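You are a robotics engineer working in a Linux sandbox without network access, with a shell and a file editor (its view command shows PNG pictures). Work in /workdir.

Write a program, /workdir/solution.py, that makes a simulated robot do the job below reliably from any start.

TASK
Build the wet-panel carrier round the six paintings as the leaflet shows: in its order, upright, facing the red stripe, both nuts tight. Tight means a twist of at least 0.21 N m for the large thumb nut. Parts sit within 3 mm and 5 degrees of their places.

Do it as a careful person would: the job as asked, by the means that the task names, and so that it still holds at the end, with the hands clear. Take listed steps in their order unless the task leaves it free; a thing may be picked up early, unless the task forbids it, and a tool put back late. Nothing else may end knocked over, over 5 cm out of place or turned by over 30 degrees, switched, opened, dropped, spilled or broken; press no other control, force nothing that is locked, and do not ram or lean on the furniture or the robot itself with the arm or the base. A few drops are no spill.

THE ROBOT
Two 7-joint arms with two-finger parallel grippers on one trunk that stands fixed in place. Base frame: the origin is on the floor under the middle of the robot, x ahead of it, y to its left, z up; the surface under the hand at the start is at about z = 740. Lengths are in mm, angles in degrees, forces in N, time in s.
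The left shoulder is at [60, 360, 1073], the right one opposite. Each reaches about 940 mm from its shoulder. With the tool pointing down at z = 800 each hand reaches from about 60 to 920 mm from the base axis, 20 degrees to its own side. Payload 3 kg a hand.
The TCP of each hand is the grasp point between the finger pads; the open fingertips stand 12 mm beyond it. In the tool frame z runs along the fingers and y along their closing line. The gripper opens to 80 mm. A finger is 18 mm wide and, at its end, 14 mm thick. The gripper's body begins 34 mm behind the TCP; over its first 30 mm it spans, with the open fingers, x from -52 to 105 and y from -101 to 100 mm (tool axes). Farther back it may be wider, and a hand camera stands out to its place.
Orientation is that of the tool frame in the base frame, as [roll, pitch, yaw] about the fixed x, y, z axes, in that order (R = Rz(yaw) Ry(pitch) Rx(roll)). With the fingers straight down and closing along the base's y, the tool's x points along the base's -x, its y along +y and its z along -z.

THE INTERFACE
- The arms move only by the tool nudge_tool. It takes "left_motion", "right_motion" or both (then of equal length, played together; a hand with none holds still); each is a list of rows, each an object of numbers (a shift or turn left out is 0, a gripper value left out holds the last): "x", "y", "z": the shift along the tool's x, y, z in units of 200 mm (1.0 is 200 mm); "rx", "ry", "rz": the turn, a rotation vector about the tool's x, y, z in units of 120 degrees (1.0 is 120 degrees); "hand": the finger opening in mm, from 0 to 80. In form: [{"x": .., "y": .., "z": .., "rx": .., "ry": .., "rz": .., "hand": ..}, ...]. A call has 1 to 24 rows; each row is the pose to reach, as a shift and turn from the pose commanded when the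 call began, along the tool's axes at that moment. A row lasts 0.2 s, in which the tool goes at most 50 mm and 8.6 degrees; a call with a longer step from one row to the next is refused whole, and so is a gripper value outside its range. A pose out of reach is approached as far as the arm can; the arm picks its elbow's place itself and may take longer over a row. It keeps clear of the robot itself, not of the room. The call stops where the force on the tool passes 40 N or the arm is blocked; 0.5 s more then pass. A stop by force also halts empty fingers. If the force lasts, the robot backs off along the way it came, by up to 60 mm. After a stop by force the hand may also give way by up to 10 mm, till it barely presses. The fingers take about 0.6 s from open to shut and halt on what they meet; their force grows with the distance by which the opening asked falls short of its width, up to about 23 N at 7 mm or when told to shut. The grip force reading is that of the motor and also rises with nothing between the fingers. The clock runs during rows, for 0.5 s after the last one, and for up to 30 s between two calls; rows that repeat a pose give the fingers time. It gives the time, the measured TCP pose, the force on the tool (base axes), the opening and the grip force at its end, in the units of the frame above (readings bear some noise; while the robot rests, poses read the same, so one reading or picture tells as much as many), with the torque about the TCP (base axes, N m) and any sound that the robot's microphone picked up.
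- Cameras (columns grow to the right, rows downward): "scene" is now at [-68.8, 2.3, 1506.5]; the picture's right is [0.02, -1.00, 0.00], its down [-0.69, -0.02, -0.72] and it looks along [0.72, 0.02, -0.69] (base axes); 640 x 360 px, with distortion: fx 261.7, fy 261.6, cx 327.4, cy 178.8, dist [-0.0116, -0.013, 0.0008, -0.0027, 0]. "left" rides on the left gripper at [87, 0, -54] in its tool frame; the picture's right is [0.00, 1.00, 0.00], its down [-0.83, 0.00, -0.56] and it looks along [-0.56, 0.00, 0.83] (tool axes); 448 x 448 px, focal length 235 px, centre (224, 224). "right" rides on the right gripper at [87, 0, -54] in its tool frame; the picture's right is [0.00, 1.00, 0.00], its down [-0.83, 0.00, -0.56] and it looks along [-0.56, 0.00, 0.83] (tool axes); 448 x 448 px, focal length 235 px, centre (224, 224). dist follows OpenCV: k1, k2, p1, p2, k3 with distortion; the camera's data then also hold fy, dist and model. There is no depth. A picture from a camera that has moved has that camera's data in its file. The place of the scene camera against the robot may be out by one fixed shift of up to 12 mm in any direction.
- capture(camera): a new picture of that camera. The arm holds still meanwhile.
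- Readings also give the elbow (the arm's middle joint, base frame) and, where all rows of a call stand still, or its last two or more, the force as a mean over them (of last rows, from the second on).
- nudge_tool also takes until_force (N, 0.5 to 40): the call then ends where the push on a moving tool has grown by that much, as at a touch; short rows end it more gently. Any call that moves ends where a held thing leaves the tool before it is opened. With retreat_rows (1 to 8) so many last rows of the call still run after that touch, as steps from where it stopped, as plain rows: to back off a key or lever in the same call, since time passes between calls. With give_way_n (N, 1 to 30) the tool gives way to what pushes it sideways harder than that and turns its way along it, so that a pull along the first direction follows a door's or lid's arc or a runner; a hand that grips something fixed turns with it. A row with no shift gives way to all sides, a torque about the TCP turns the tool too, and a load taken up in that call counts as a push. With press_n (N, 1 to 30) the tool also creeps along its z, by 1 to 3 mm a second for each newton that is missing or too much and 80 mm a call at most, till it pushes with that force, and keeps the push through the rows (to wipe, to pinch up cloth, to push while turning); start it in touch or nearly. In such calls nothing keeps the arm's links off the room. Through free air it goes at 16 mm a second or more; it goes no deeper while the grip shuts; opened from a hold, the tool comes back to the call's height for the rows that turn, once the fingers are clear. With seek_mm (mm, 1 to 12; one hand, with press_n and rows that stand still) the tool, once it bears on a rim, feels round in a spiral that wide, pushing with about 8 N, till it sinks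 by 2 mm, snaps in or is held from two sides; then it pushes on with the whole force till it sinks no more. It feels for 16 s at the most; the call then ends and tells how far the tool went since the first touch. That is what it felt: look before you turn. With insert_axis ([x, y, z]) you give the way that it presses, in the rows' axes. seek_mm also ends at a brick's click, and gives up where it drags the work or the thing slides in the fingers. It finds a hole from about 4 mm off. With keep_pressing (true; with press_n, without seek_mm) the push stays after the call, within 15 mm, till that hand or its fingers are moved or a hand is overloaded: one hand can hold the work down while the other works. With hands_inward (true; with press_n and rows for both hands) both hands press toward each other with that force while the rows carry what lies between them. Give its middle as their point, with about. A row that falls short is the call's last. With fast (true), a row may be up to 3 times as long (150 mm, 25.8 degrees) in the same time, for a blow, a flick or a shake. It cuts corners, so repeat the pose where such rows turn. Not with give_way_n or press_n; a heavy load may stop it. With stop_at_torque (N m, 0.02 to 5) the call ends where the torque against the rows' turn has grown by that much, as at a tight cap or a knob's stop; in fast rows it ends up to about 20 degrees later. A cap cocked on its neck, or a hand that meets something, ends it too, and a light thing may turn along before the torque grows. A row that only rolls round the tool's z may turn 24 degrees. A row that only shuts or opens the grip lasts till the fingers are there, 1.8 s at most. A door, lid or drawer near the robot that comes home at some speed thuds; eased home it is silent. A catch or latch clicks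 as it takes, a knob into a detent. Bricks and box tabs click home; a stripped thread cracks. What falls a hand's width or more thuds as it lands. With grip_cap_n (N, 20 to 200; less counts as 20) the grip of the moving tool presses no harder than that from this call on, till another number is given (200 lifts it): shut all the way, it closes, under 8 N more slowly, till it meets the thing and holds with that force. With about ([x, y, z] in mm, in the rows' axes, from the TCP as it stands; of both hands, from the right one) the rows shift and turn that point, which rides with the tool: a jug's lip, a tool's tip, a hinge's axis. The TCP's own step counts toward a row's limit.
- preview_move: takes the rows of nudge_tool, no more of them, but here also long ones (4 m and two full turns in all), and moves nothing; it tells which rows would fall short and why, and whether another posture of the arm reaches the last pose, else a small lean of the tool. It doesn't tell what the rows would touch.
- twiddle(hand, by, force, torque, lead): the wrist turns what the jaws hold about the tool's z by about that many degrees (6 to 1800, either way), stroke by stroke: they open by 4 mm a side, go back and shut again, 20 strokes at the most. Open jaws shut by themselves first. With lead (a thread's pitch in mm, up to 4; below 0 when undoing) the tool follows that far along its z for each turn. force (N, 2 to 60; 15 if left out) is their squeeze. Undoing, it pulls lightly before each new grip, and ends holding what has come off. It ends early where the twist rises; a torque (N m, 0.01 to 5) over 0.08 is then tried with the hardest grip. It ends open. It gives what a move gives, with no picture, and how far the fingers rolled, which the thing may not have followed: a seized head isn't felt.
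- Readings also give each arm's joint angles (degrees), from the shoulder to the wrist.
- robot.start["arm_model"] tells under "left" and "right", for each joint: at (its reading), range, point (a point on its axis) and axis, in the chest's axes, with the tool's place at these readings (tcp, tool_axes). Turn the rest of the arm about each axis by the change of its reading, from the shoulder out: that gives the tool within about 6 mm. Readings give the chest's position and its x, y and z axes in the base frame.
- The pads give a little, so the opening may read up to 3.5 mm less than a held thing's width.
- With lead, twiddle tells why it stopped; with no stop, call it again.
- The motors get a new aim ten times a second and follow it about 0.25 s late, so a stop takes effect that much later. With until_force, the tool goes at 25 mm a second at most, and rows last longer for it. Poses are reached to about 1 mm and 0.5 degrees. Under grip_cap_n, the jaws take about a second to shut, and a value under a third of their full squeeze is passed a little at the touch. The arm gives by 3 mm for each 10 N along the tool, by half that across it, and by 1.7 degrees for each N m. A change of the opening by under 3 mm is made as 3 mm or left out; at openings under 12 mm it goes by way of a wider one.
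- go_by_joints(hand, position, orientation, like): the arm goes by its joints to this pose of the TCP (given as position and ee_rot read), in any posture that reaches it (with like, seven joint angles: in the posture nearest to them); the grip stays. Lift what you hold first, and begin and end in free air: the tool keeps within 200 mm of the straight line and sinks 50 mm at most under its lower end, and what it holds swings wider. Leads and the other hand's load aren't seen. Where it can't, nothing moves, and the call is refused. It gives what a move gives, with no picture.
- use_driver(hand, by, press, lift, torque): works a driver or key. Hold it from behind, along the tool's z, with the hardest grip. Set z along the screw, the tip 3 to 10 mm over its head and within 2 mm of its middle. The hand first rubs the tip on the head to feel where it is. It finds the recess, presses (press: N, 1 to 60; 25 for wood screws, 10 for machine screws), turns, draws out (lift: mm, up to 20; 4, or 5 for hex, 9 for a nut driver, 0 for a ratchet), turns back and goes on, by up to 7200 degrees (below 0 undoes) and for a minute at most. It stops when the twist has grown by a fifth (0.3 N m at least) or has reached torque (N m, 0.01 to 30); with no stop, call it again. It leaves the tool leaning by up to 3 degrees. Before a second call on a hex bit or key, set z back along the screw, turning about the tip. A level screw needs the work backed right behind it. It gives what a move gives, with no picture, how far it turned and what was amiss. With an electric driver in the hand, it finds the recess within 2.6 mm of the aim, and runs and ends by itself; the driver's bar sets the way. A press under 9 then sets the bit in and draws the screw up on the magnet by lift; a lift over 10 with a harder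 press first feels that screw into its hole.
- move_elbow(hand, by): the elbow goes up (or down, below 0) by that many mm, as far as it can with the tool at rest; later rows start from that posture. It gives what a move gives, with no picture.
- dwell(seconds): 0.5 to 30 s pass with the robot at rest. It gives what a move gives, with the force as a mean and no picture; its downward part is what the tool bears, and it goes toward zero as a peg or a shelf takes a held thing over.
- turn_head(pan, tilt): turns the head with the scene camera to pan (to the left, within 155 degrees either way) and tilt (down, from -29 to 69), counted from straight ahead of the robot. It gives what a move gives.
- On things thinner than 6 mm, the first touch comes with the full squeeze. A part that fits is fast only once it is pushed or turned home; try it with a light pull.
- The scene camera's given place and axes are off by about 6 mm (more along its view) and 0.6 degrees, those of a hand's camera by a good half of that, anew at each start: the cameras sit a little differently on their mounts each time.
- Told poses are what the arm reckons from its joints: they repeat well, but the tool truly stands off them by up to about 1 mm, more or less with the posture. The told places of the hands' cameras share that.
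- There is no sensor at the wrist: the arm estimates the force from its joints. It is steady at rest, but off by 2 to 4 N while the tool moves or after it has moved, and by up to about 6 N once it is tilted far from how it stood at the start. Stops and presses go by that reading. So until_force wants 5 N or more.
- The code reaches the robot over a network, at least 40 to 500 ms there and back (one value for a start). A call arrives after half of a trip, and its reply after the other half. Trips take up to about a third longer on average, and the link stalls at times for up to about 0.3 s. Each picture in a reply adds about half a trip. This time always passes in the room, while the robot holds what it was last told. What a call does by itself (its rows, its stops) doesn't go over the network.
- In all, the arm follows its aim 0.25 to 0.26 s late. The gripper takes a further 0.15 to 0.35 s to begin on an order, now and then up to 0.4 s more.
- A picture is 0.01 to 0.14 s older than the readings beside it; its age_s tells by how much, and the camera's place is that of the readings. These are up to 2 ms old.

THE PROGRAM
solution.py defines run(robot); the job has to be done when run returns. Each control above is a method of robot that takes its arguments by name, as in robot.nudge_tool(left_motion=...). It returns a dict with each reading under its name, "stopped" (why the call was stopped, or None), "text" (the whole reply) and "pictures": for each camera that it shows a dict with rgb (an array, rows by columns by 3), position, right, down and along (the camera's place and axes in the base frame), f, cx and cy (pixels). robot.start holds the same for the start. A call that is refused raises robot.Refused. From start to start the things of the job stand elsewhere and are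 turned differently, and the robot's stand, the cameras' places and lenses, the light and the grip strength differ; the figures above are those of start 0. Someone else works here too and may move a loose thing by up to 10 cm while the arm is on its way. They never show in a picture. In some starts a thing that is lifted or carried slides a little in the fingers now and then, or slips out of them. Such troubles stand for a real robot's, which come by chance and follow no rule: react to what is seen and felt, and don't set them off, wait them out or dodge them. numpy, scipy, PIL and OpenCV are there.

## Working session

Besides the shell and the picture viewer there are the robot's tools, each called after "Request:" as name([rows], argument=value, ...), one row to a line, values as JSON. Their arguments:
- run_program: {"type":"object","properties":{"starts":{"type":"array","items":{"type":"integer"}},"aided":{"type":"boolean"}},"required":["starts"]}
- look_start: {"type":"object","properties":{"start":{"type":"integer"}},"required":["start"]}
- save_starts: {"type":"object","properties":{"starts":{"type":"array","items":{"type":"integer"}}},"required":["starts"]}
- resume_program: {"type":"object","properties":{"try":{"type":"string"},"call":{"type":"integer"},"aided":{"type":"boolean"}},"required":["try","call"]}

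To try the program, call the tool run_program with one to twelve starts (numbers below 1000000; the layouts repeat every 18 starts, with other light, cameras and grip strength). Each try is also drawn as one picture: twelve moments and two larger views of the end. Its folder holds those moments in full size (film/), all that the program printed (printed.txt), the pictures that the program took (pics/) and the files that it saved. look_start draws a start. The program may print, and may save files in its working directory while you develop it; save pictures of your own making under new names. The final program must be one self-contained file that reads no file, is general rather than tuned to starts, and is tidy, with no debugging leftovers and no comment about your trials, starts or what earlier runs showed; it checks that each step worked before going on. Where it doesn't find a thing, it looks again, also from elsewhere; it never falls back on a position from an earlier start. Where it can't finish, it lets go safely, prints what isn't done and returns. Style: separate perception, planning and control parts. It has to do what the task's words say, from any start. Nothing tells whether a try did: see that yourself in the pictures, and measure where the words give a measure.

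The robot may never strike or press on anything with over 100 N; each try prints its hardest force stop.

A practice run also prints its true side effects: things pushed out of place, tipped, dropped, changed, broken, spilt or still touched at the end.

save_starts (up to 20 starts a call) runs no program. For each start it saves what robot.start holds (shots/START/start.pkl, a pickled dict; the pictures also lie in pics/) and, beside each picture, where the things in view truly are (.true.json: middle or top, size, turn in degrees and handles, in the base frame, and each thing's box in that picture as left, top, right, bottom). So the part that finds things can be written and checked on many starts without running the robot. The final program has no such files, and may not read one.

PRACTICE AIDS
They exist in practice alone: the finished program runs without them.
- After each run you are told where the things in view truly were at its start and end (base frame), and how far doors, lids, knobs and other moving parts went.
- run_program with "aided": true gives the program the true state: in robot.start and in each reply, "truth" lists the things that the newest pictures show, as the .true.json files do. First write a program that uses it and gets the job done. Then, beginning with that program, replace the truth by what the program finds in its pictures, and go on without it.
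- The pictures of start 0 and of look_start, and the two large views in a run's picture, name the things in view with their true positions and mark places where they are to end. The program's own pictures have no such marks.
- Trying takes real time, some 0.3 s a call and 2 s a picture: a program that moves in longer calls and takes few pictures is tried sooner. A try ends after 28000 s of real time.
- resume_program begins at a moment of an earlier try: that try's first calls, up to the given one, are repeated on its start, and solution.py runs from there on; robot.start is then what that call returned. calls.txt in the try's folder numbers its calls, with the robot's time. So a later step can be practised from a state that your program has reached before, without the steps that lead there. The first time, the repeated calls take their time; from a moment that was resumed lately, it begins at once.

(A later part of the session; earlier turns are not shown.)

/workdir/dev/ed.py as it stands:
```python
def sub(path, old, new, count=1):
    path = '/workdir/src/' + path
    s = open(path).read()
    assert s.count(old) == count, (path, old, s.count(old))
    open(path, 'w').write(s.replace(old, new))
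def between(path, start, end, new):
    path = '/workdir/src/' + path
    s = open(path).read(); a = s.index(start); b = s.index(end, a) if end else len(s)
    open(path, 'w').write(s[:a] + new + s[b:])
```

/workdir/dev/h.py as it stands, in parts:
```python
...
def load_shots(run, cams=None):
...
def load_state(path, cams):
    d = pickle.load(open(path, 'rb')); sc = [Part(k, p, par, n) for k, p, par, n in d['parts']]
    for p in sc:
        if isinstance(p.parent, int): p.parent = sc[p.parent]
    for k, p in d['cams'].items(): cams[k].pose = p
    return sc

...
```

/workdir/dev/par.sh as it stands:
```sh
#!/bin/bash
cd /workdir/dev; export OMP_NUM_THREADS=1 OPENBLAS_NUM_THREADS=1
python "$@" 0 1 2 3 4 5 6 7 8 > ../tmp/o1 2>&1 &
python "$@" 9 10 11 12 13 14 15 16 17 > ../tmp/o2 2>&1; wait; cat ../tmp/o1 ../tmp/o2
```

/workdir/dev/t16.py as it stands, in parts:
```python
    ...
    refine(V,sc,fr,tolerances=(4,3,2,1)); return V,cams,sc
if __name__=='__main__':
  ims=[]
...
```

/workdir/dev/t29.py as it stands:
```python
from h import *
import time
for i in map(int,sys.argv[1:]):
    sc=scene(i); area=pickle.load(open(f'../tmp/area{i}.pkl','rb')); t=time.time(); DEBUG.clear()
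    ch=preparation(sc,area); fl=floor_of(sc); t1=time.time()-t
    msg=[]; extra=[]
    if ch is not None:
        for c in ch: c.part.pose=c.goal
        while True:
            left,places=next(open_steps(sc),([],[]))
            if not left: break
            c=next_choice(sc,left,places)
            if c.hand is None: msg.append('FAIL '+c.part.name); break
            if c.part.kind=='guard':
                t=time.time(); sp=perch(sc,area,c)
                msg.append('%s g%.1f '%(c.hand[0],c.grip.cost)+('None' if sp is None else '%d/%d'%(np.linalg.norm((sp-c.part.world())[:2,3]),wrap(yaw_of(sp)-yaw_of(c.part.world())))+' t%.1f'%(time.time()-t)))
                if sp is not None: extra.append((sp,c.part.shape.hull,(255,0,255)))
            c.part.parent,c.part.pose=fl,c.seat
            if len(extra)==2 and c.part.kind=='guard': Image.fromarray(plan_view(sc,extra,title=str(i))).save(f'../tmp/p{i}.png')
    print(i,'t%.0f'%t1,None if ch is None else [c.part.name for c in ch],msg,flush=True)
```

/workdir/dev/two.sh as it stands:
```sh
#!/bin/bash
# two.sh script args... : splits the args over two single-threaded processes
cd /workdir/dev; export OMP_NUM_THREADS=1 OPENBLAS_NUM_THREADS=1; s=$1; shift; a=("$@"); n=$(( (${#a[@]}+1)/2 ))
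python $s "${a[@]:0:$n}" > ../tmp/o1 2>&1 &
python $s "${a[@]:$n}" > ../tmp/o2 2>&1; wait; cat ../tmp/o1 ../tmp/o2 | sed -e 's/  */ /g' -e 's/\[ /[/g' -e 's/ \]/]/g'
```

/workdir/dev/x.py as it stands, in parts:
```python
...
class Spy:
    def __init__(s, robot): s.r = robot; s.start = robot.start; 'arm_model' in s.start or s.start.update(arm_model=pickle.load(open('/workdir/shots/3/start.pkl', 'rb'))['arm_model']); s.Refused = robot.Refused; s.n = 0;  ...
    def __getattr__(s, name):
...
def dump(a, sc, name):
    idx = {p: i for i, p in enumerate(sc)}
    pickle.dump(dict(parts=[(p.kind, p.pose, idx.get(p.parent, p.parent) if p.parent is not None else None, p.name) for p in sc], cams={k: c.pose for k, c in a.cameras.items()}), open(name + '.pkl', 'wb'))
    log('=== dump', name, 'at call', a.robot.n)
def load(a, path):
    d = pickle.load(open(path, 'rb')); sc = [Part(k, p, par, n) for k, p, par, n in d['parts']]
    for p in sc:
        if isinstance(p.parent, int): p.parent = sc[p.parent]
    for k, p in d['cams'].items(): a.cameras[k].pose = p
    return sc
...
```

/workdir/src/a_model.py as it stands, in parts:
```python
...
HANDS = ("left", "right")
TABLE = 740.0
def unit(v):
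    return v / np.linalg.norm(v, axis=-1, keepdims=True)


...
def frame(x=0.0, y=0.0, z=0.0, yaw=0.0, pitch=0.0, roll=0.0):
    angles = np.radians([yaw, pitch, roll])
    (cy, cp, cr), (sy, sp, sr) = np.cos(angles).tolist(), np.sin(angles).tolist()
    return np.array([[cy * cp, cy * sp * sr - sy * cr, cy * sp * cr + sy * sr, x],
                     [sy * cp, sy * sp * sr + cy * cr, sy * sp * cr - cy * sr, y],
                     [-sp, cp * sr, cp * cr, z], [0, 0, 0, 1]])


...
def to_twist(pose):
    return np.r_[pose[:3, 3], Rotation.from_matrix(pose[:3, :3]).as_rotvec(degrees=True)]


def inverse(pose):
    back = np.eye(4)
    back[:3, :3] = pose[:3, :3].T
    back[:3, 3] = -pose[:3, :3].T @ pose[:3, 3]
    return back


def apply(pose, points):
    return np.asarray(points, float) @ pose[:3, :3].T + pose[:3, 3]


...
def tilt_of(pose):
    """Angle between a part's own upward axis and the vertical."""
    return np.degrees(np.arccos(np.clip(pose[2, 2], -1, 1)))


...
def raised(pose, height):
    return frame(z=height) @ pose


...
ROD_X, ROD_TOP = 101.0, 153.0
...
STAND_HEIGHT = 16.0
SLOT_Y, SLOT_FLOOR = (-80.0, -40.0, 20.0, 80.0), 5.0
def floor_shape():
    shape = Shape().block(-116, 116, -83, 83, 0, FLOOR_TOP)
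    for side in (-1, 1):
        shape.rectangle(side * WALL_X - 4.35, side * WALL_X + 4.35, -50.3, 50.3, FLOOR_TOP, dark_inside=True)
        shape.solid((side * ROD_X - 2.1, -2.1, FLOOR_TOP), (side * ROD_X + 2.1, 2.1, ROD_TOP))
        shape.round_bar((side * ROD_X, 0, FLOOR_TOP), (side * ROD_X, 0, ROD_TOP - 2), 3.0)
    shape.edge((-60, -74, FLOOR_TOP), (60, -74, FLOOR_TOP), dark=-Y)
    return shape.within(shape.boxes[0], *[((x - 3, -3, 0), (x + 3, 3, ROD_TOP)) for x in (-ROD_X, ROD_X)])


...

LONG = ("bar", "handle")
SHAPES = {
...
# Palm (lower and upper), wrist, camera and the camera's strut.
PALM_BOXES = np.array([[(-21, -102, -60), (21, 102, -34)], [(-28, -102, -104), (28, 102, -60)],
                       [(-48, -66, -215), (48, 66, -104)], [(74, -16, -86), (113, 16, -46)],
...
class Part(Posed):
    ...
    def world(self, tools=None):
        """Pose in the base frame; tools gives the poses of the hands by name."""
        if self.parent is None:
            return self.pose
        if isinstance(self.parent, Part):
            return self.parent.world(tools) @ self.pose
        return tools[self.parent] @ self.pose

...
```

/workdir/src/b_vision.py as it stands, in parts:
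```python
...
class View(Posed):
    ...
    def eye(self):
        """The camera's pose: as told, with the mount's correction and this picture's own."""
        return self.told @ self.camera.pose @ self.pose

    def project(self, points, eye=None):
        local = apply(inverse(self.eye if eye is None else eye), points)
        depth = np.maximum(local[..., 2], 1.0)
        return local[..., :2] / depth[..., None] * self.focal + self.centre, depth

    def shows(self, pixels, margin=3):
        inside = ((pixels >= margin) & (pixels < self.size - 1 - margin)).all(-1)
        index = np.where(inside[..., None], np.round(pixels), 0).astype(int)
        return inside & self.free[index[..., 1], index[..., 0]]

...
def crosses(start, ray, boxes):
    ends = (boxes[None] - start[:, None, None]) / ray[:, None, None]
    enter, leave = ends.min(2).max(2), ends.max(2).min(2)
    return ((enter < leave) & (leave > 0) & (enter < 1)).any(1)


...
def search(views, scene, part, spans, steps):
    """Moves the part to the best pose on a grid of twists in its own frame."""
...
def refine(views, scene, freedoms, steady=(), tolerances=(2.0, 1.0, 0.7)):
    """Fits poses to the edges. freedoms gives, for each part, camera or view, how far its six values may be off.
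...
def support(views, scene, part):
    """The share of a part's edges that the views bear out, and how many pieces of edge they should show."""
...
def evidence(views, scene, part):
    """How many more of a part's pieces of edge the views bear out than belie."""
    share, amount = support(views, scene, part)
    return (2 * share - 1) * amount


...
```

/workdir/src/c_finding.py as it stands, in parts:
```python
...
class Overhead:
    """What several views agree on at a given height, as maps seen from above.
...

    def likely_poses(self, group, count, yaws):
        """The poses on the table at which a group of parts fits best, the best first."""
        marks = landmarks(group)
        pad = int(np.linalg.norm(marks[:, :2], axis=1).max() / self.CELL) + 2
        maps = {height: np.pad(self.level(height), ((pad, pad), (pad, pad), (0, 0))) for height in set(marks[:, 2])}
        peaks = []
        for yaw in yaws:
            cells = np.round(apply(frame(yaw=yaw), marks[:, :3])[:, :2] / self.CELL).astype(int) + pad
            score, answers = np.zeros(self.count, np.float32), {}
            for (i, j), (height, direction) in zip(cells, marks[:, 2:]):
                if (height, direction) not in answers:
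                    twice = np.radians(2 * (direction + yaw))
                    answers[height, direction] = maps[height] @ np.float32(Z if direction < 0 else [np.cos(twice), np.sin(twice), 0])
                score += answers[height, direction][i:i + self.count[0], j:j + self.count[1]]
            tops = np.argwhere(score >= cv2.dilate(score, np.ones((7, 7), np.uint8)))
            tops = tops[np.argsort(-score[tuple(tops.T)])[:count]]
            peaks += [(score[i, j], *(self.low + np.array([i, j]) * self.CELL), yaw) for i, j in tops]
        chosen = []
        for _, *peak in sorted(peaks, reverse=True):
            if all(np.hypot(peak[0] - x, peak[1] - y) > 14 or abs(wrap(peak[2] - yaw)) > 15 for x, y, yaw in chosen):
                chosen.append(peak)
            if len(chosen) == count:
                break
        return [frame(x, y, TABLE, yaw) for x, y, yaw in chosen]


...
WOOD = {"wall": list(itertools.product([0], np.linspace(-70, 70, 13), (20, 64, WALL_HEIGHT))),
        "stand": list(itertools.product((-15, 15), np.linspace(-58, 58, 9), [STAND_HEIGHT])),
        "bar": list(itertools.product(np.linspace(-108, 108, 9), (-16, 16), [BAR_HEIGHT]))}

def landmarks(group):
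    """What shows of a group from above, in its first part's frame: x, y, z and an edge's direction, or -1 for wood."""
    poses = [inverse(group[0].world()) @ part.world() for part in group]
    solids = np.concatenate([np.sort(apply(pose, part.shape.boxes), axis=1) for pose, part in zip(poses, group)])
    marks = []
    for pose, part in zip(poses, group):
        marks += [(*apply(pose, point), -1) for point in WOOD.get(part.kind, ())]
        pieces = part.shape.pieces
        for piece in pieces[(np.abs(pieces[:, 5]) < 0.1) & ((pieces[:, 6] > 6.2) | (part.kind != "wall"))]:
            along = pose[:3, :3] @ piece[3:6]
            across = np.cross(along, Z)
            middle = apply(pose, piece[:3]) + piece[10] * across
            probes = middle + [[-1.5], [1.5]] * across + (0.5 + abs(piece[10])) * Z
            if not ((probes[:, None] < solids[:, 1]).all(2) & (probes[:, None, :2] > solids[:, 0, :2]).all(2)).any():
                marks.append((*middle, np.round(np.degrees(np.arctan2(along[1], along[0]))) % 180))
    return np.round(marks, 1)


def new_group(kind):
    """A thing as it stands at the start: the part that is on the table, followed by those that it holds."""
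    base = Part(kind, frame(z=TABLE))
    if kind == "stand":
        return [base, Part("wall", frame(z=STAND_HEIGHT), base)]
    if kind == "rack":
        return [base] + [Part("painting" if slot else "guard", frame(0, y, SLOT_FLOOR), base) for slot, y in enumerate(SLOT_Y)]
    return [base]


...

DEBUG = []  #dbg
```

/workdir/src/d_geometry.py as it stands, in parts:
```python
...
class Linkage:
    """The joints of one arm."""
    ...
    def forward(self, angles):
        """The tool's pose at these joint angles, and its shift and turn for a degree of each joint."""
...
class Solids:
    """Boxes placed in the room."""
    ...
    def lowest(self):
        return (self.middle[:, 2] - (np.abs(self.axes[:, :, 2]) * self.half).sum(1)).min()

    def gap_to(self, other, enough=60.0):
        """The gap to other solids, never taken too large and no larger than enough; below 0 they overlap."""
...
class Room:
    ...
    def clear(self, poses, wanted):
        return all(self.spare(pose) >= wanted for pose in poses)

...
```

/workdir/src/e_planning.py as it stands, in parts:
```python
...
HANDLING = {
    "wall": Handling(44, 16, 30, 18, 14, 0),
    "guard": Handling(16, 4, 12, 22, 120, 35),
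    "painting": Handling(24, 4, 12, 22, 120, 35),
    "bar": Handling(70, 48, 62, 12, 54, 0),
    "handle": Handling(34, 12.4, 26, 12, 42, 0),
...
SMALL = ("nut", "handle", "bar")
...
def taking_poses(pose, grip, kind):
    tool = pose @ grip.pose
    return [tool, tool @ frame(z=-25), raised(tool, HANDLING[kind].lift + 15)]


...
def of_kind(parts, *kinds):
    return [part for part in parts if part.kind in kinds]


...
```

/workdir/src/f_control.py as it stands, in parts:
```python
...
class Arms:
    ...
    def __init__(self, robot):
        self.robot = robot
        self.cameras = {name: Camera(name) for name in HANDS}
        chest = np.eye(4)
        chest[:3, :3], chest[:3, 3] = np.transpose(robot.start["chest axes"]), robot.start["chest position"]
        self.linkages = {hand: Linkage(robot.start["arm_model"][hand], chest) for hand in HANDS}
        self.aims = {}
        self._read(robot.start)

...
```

```bash
cd /workdir/dev; python - <<'E'
from ed import *
sub('a_model.py','[(-28, -102, -104), (28, 102, -60)]','[(-31, -102, -112), (31, 102, -60)]')
sub('a_model.py','((x - 3, -3, 0), (x + 3, 3, ROD_TOP))','((x - 5, -5, 0), (x + 5, 5, ROD_TOP))')
sub('e_planning.py','''    return [tool, tool @ frame(z=-25), raised(tool, HANDLING[kind].lift + 15)]''','''    return [tool, tool @ frame(z=-25), raised(tool @ frame(z=-25), 17), raised(tool, HANDLING[kind].lift + 15)]''')
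E
cp ../tmp/o1 ../tmp/o1.old; time ./par.sh t29.py | cut -c1-200
cat > t65.py <<'E'
from h import *
S=pickle.load(open('/workdir/shots/3/start.pkl','rb'))
chest=np.eye(4); chest[:3,:3],chest[:3,3]=np.transpose(S['chest axes']),S['chest position']
LK={h:Linkage(S['arm_model'][h],chest) for h in HANDS}
def solve(L,pose,q):
    q=q.astype(float).copy(); mid=L.limits.mean(1); half=(L.limits[:,1]-L.limits[:,0])/2
    for it in range(40):
        now,J=L.forward(q); miss=np.r_[pose[:3,3]-now[:3,3],to_twist(pose@inverse(now))[3:]]
        W=np.r_[1,1,1,4,4,4]; J=J*W[:,None]; miss=miss*W
        u=(q-mid)/half; w=(0.02+3*u**6)
        d=np.linalg.solve(J.T@J+np.diag(w*0.3+.01),J.T@miss-(0.3*w*(q-mid)*.3 if it<30 else 0))
        q=np.clip(q+d*min(1,25/np.abs(d).max()),*L.limits.T)
    now,_=L.forward(q); e=np.linalg.norm(to_twist(inverse(now)@pose))
    return q,e,np.min(np.r_[q-L.limits[:,0],L.limits[:,1]-q])
if __name__=='__main__':
  L=LK['left']
  for edge in (300,400,500):
   for y in (400,100,-200):
    row=[]
    for yaw in (-70,-45,-20,20,45,70):
        best=(-1,)
        for roll in (90,-90):
            pose=frame(edge-25,y,742,yaw)@frame(pitch=90)@frame(yaw=roll)
            for q5 in (-110,110):
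                q,e,m=solve(L,pose,np.array([0,10,0,120,q5,70,-45]))
                if e<1: best=max(best,(m,roll,q.round().astype(int).tolist()))
        row.append('%d:%s'%(yaw,'-' if best[0]<0 else '%d %s'%(best[0],str(best[2]).replace(' ',''))))
    print(edge,y,' | '.join(row))
E
python t65.py
```

```text
0 t18 ['bar', 'floor', 'rack'] ['l g1.5 173/0 t0.2', 'r g1.5 168/15 t0.3']
1 t108 ['nut'] ['r g1.5 82/0 t0.2', 'l g1.5 169/0 t0.3']
2 t10 ['bar', 'floor'] ['r g1.5 87/0 t0.1', 'l g1.5 255/15 t0.9']
3 t9 ['handle'] ['l g1.5 155/0 t0.2', 'r g1.5 87/0 t0.1']
4 t46 ['bar', 'nut', 'floor'] ['r g1.5 124/0 t0.1', 'l g1.5 129/0 t0.3']
5 t4 ['floor', 'rack'] ['r g1.5 116/0 t0.2', 'l g1.5 127/0 t0.2']
6 t7 ['floor', 'rack'] ['r g1.5 168/0 t0.2', 'l g1.5 195/15 t0.6']
7 t23 ['handle', 'bar', 'floor', 'rack'] ['r g1.5 94/-15 t0.1', 'l g1.5 117/0 t0.2']
8 t8 ['bar', 'floor', 'rack'] ['r g1.5 91/0 t0.1', 'l g3.0 170/0 t0.2']
9 t21 [] ['r g1.5 109/0 t0.1', 'l g1.5 191/0 t0.2']
10 t102 ['bar', 'floor'] ['r g1.5 159/0 t0.2', 'l g1.5 138/0 t0.1']
11 t10 ['bar', 'floor'] ['r g1.5 110/15 t0.3', 'l g1.5 172/0 t0.2']
12 t48 ['bar', 'nut', 'floor', 'rack'] ['l g1.5 131/0 t0.2', 'r g1.5 176/0 t0.2']
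13 t5 ['handle'] ['r g1.5 253/0 t0.6', 'l g1.5 165/0 t0.3']
14 t5 ['floor'] ['l g1.5 176/0 t0.3', 'r g1.5 93/0 t0.2']
15 t6 ['floor'] ['r g1.5 138/0 t0.2', 'l g1.5 192/0 t0.4']
16 t23 [] ['r g1.5 211/0 t0.4', 'l g1.5 160/0 t0.2']
17 t4 ['floor'] ['l g1.5 286/0 t1.2', 'r g1.5 122/0 t0.2']
300 400 -70:30 [-46,49,-8,144,59,89,-104] | -45:22 [-54,51,-8,151,74,90,-113] | -20:16 [-71,57,-3,158,87,91,-124] | 20:13 [72,66,-3,161,-91,87,-43] | 45:17 [52,55,1,157,-83,86,-58] | 70:23 [32,51,8,150,-72,90,-69]
300 100 -70:20 [-34,64,27,153,103,70,-127] | -45:17 [-34,76,22,157,117,91,-145] | -20:21 [94,51,-4,152,-108,94,-67] | 20:37 [71,50,12,136,-80,98,-83] | 45:46 [65,53,14,124,-61,102,-89] | 70:42 [62,56,11,111,-43,106,-92]
300 -200 -70:20 [7,77,46,124,144,70,-132] | -45:35 [114,60,-29,120,-129,68,-77] | -20:42 [97,56,-10,111,-107,78,-100] | 20:29 [89,69,0,80,-73,100,61] | 45:7 [91,91,-9,38,-51,119,-134] | 70:-
400 400 -70:38 [-46,49,2,136,66,87,-94] | -45:27 [-59,49,9,146,83,81,-104] | -20:20 [-78,57,18,154,99,78,-120] | 20:17 [77,66,-22,156,-105,77,-47] | 45:23 [62,54,-19,151,-91,74,-67] | 70:31 [39,49,-6,142,-76,83,-81]
400 100 -70:30 [-36,62,34,144,103,63,-115] | -45:24 [-42,73,34,149,122,75,-137] | -20:26 [102,58,-25,148,-119,81,-61] | 20:40 [74,49,-3,134,-88,87,-87] | 45:46 [63,53,5,120,-70,96,-95] | 70:40 [58,58,5,105,-51,105,-100]
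400 -200 -70:11 [-7,88,54,112,132,50,-133] | -45:28 [114,71,-42,113,-133,59,-65] | -20:38 [85,58,-10,108,-118,75,81] | 20:28 [81,70,-1,78,-80,94,-121] | 45:- | 70:-
500 400 -70:47 [-45,52,9,125,70,84,-84] | -45:37 [-63,53,23,137,89,72,-97] | -20:29 [-79,62,33,144,109,67,-118] | 20:27 [75,69,-35,147,-117,69,-50] | 45:33 [63,58,-30,141,-96,65,-74] | 70:43 [41,51,-15,131,-78,78,-91]
500 100 -70:37 [-34,62,36,132,101,60,-103] | -45:26 [-43,72,41,138,125,65,-129] | -20:29 [103,69,-39,138,-127,70,-53] | 20:45 [78,53,-19,127,-94,75,-90] | 45:43 [62,55,-5,113,-76,89,-103] | 70:36 [54,63,1,94,-58,103,-109]
500 -200 -70:17 [-2,82,51,100,127,46,-116] | -45:14 [111,85,-52,102,-137,50,-53] | -20:35 [82,63,-19,99,-122,65,83] | 20:24 [75,75,-6,70,-84,87,-126] | 45:- | 70:-
real	4m2.113s
user	7m53.035s
sys	0m0.087s
```

```bash
cd /workdir/dev; python - <<'E'
from ed import *
sub('c_finding.py','''    def likely_poses(self, group, count, yaws):
        """The poses on the table at which a group of parts fits best, the best first."""
        marks = landmarks(group)
''','''    def likely_poses(self, group, count, yaws, rest=frame()):
        """The poses at which a group of parts fits best, the best first. rest is how it lies over a point of the table."""
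        marks = landmarks(group, rest)
''')
sub('c_finding.py','''        return [frame(x, y, TABLE, yaw) for x, y, yaw in chosen]''','''        return [frame(x, y, TABLE, yaw) @ rest for x, y, yaw in chosen]''')
between('c_finding.py','def landmarks(group):','def new_group','''def landmarks(group, rest):
    """What shows of a group from above: x, y, height and an edge's direction, or -1 for wood."""
    poses = [rest @ inverse(group[0].world()) @ part.world() for part in group]

    def covered(points):
        return any(crosses(apply(inverse(pose), points), np.tile(500 * pose[2, :3] + 1e-6, (2, 1)), part.shape.boxes).any()
                   for pose, part in zip(poses, group))

    marks = []
    for pose, part in zip(poses, group):
        marks += [(*apply(pose, point), -1) for point in WOOD.get(part.kind, ()) if tilt_of(pose) < 1]
        for piece in part.shape.pieces:
            along = pose[:3, :3] @ piece[3:6]
            if abs(along[2]) < 0.4 and (piece[6] > 6.2 or part.kind != "wall"):
                across = unit(np.cross(along, Z))
                middle = apply(pose, piece[:3]) + piece[10] * across
                if not covered(middle + [[-1.5], [1.5]] * across + (0.5 + abs(piece[10])) * Z + [[0], [0]]) or \\
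                        not covered(np.tile(middle + (0.5 + abs(piece[10])) * Z, (2, 1))) and tilt_of(pose) > 1:
                    marks.append((*middle, np.round(np.degrees(np.arctan2(along[1], along[0]))) % 180))
    return np.round(np.array(marks) / [1, 1, 4, 1]) * [1, 1, 4, 1]


''')
E
python - <<'E'
import re
s=open('/workdir/src/c_finding.py').read()
i=s.index('def landmarks'); print(s[i:i+1500])
E
```

```text
def landmarks(group, rest):
    """What shows of a group from above: x, y, height and an edge's direction, or -1 for wood."""
    poses = [rest @ inverse(group[0].world()) @ part.world() for part in group]

    def covered(points):
        return any(crosses(apply(inverse(pose), points), np.tile(500 * pose[2, :3] + 1e-6, (2, 1)), part.shape.boxes).any()
                   for pose, part in zip(poses, group))

    marks = []
    for pose, part in zip(poses, group):
        marks += [(*apply(pose, point), -1) for point in WOOD.get(part.kind, ()) if tilt_of(pose) < 1]
        for piece in part.shape.pieces:
            along = pose[:3, :3] @ piece[3:6]
            if abs(along[2]) < 0.4 and (piece[6] > 6.2 or part.kind != "wall"):
                across = unit(np.cross(along, Z))
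                middle = apply(pose, piece[:3]) + piece[10] * across
                if not covered(middle + [[-1.5], [1.5]] * across + (0.5 + abs(piece[10])) * Z + [[0], [0]]) or \
                        not covered(np.tile(middle + (0.5 + abs(piece[10])) * Z, (2, 1))) and tilt_of(pose) > 1:
                    marks.append((*middle, np.round(np.degrees(np.arctan2(along[1], along[0]))) % 180))
    return np.round(np.array(marks) / [1, 1, 4, 1]) * [1, 1, 4, 1]


def new_group(kind):
    """A thing as it stands at the start: the part that is on the table, followed by those that it holds."""
    base = Part(kind, frame(z=TABLE))
    if kind == "stand":
        return [base, Part("wall", frame(z=STAND_HEI
```

```bash
cd /workdir/dev; python - <<'E'
from ed import *
between('c_finding.py','def landmarks(group, rest):','def new_group','''def landmarks(group, rest):
    """What shows of a group from above: x, y, height and an edge's direction, or -1 for wood."""
    placed = [(rest @ inverse(group[0].world()) @ part.world(), part) for part in group]

    def covered(points):
        return any(crosses(apply(inverse(pose), points), 500 * pose[2:3, :3] + 1e-6, part.shape.boxes).any() for pose, part in placed)

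    marks = []
    for pose, part in placed:
        marks += [(*apply(pose, point), -1) for point in WOOD.get(part.kind, ()) if tilt_of(pose) < 1]
        for piece in part.shape.pieces:
            along = pose[:3, :3] @ piece[3:6]
            if abs(along[2]) < 0.4 and (piece[6] > 6.2 or part.kind != "wall"):
                across = unit(np.cross(along, Z))
                middle = apply(pose, piece[:3]) + piece[10] * across
                if not covered(middle + [[-1.5], [1.5]] * across + (2 + abs(piece[10])) * Z):
                    marks.append((*middle, np.round(np.degrees(np.arctan2(along[1], along[0]))) % 180))
    return np.round(np.array(marks) / [1, 1, 4, 1]) * [1, 1, 4, 1]


''')
sub('c_finding.py','''

DEBUG = []  #dbg''','''

# The ways in which a part that has fallen may lie, and the heights of the table, the holders and the carrier under it.
ATTITUDES = {"painting": [frame(roll=roll) for roll in (0, 20, 40, 60, 77, 90)] + [frame(pitch=8, roll=90)],
             "guard": [frame(roll=roll) for roll in (0, 30, 60, 90)] + [frame(pitch=8, roll=90)],
             "wall": [frame(pitch=pitch) for pitch in (0, 81, 90, 99, -81, -90, -99)],
             "bar": [frame(), frame(roll=180)], "handle": [frame(), frame(roll=100)], "nut": [frame()]}
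LEVELS = (0, 18)
ANYHOW = (6, 6, 6, 6, 6, 4)


def holder_places(parts, part):
    """The places in the racks or on the stands that a part may have dropped into, each as a holder and a pose on it."""
    if part.kind == "wall":
        places = [(stand, frame(z=STAND_HEIGHT, yaw=yaw)) for stand in of_kind(parts, "stand") for yaw in (0, 180)]
    else:
        places = [(rack, frame(0, y, SLOT_FLOOR)) for rack in of_kind(parts, "rack") for y in SLOT_Y if part.kind in PANELS]
    return [(holder, pose) for holder, pose in places
            if not any(thing is not part and thing.parent is holder and abs(thing.pose[1, 3] - pose[1, 3]) < 10 for thing in parts)]


def at_rest(part, others):
    """Whether a part lies on the table or on the other solids, and not in them."""
    solids = Solids([(part.pose, part.shape.boxes)])
    return -4 < min(solids.lowest() - TABLE, solids.gap_to(others)) < 4


def find_fallen(views, parts, part):
    """Puts a part that may have fallen where the views bear it out best. Returns that support."""
    start, answers = part.world(), []
    views = sorted(views, key=lambda view: -glimpse(view, start[:3, 3]))[:6]
    others = Solids((thing.world(), thing.shape.boxes) for thing in parts if thing is not part)

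    def weigh(bonus=0.0):
        answers.append((evidence(views, parts, part) + bonus, part.parent, part.pose))

    for part.parent, pose in holder_places(parts, part):
        for shift in range(-40, 41, 20) if part.kind in PANELS else [0]:
            part.pose = pose @ frame(x=shift)
            search(views, parts, part, (10, 0, 0, 4, 0, 0) if part.kind in PANELS else (0, 0, 0, 0, 0, 0), (1, 1, 1, 0.5, 1, 1))
            weigh()
    part.parent = None
    overhead = Overhead(views, (start[:2, 3] - 230, start[:2, 3] + 230), [])
    for attitude, level in itertools.product(ATTITUDES[part.kind], LEVELS):
        rest = raised(attitude, level - Solids([(attitude, part.shape.boxes)]).lowest())
        tried = 0
        for part.pose in overhead.likely_poses([part], 40, range(0, 360, 4), rest):
            if Solids([(part.pose, part.shape.boxes)]).gap_to(others) > -9:
                refine(views, parts, {part: ANYHOW}, tolerances=(4, 3, 2, 1))
                if at_rest(part, others):
                    weigh()
                tried += 1
            if tried == 4:
                break
    DEBUG.append(("fallen", answers))  #dbg
    _, part.parent, part.pose = max(answers, key=lambda answer: answer[0])
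    return support(views, parts, part)[0]


def glimpse(view, point):
    """How large things at a point appear in a view; 0 if it doesn't show the point."""
    pixel, depth = view.project(point[None])
    return float(view.shows(pixel, 25)[0]) / np.linalg.norm(point - view.eye[:3, 3]) * (depth[0] > 30)


DEBUG = []  #dbg''')
sub('a_model.py','LONG = ("bar", "handle")','PANELS, LONG = ("guard", "painting"), ("bar", "handle")')
E
cat > t66.py <<'E'
from h import *
import time
def truths(V,sc,D):
    T={(t['name'],tuple(t['centre'])):t for v in V[-12:] for t in v.truth}.values(); out={}
    for i in D:
        p=sc[i]; others=[apply(q.world(),np.mean(q.shape.bounds,0)) for q in sc if q.kind==p.kind and q is not p]
        C=[t for t in T if p.kind in t['name']]
        for o in others: C.remove(min(C,key=lambda t:np.linalg.norm(o-t['centre']))) if len(C)>1 else 0
        out[i]=C[0]
    return out
if __name__=='__main__':
  for s in sys.argv[1:]:
    run='/workdir/runs/053_start'+s
    V,cams=load_shots(run); sc=load_state(run+'/end.pkl',cams); D=pickle.load(open(run+'/dend.pkl','rb')); T=truths(V,sc,D); V=V[-12:]
    for i in D:
        if sc[i].kind in SMALL: sc[i].pose=frame(*T[i]['centre'][:2],TABLE,T[i]['yaw'])
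    for i in D:
        p=sc[i]; t=T[i]
        if p.kind in SMALL: continue
        t0=time.time(); DEBUG.clear(); share=find_fallen(V,sc,p); c=apply(p.world(),np.mean(p.shape.bounds,0)); A=DEBUG[-1][1]
        best=max(a[0] for a in A); par,pose=p.parent,p.pose; second=0
        for e,p.parent,p.pose in A:
            if np.linalg.norm(apply(p.world(),np.mean(p.shape.bounds,0))-c)>5: second=max(second,e)
        p.parent,p.pose=par,pose
        d=np.linalg.norm(c-t['centre'])
        print(s,p.kind,'OK ' if d<3 else 'BAD','d%.0f'%d,'true t%d z%d'%(t['tilt'],t['centre'][2]),'tilt %.0f'%tilt_of(p.world()),p.parent and p.parent.kind,'share %.2f ev %.0f 2nd %.0f n%d %.0fs'%(share,best,second,len(A),time.time()-t0),flush=True)
    idx={p:i for i,p in enumerate(sc)}
    pickle.dump(dict(parts=[(p.kind,p.pose,idx.get(p.parent),p.name) for p in sc],cams={k:c.pose for k,c in cams.items()}),open(run+'/found.pkl','wb'))
E
time ./two.sh t66.py 126 127 128 129 130 131 132 133 134 135 136 137
```

```text
126 wall OK d1 true t99 z757 tilt 99 None share 0.90 ev 458 2nd 433 n32 18s
127 painting OK d0 true t0 z810 tilt 0 None share 0.97 ev 146 2nd 87 n24 10s
127 guard OK d0 true t0 z778 tilt 0 None share 0.90 ev 87 2nd 50 n26 7s
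127 wall BAD d29 true t88 z766 tilt 88 None share 0.62 ev 41 2nd 0 n21 12s
128 wall OK d2 true t0 z814 tilt 0 None share 0.87 ev 172 2nd 107 n10 9s
128 painting BAD d61 true t39 z797 tilt 36 None share 0.62 ev 46 2nd 32 n16 10s
128 guard OK d1 true t0 z778 tilt 0 None share 0.87 ev 66 2nd 50 n23 7s
129 wall OK d1 true t99 z757 tilt 99 None share 0.94 ev 489 2nd 448 n38 16s
129 painting OK d1 true t90 z762 tilt 88 None share 0.88 ev 86 2nd 41 n25 10s
130 wall BAD d13 true t0 z805 tilt 1 None share 0.52 ev 5 2nd 0 n5 9s
130 guard BAD d27 true t0 z778 tilt 89 None share 0.78 ev 69 2nd 62 n21 7s
130 painting OK d1 true t103 z753 tilt 77 None share 0.93 ev 89 2nd 69 n35 11s
131 guard OK d1 true t0 z778 tilt 1 None share 0.90 ev 65 2nd 37 n15 8s
131 painting OK d2 true t0 z810 tilt 0 None share 0.97 ev 116 2nd 32 n26 11s
131 wall OK d1 true t0 z805 tilt 0 stand share 0.59 ev 68 2nd 4 n9 10s
132 wall OK d1 true t90 z748 tilt 90 None share 0.97 ev 429 2nd 382 n33 15s
132 painting OK d1 true t0 z810 tilt 0 None share 0.91 ev 144 2nd 10 n23 10s
133 painting BAD d19 true t0 z810 tilt 43 None share 0.65 ev 28 2nd 9 n12 9s
133 wall BAD d113 true t0 z805 tilt 82 None share 0.40 ev -19 2nd 0 n9 9s
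134 painting BAD d61 true t39 z797 tilt 35 None share 0.70 ev 35 2nd 30 n24 10s
134 wall OK d2 true t0 z805 tilt 0 stand share 0.56 ev 40 2nd 0 n3 9s
135 guard OK d1 true t90 z762 tilt 94 None share 0.93 ev 100 2nd 61 n30 7s
135 wall OK d1 true t0 z805 tilt 0 stand share 0.62 ev 87 2nd 0 n7 9s
135 painting OK d2 true t118 z771 tilt 63 None share 0.90 ev 99 2nd 25 n26 10s
136 wall BAD d238 true t84 z777 tilt 84 None share 0.24 ev -35 2nd 0 n5 8s
136 guard OK d1 true t90 z762 tilt 87 None share 0.87 ev 117 2nd 72 n31 7s
136 painting BAD d262 true t42 z805 tilt 85 None share 0.43 ev -9 2nd 0 n26 10s
137 painting BAD d161 true t39 z797 tilt 4 None share 0.63 ev 22 2nd 11 n33 11s
137 wall BAD d3 true t0 z805 tilt 0 stand share 0.67 ev 31 2nd 4 n4 9s
real	2m35.480s
user	4m45.211s
sys	0m0.826s
```

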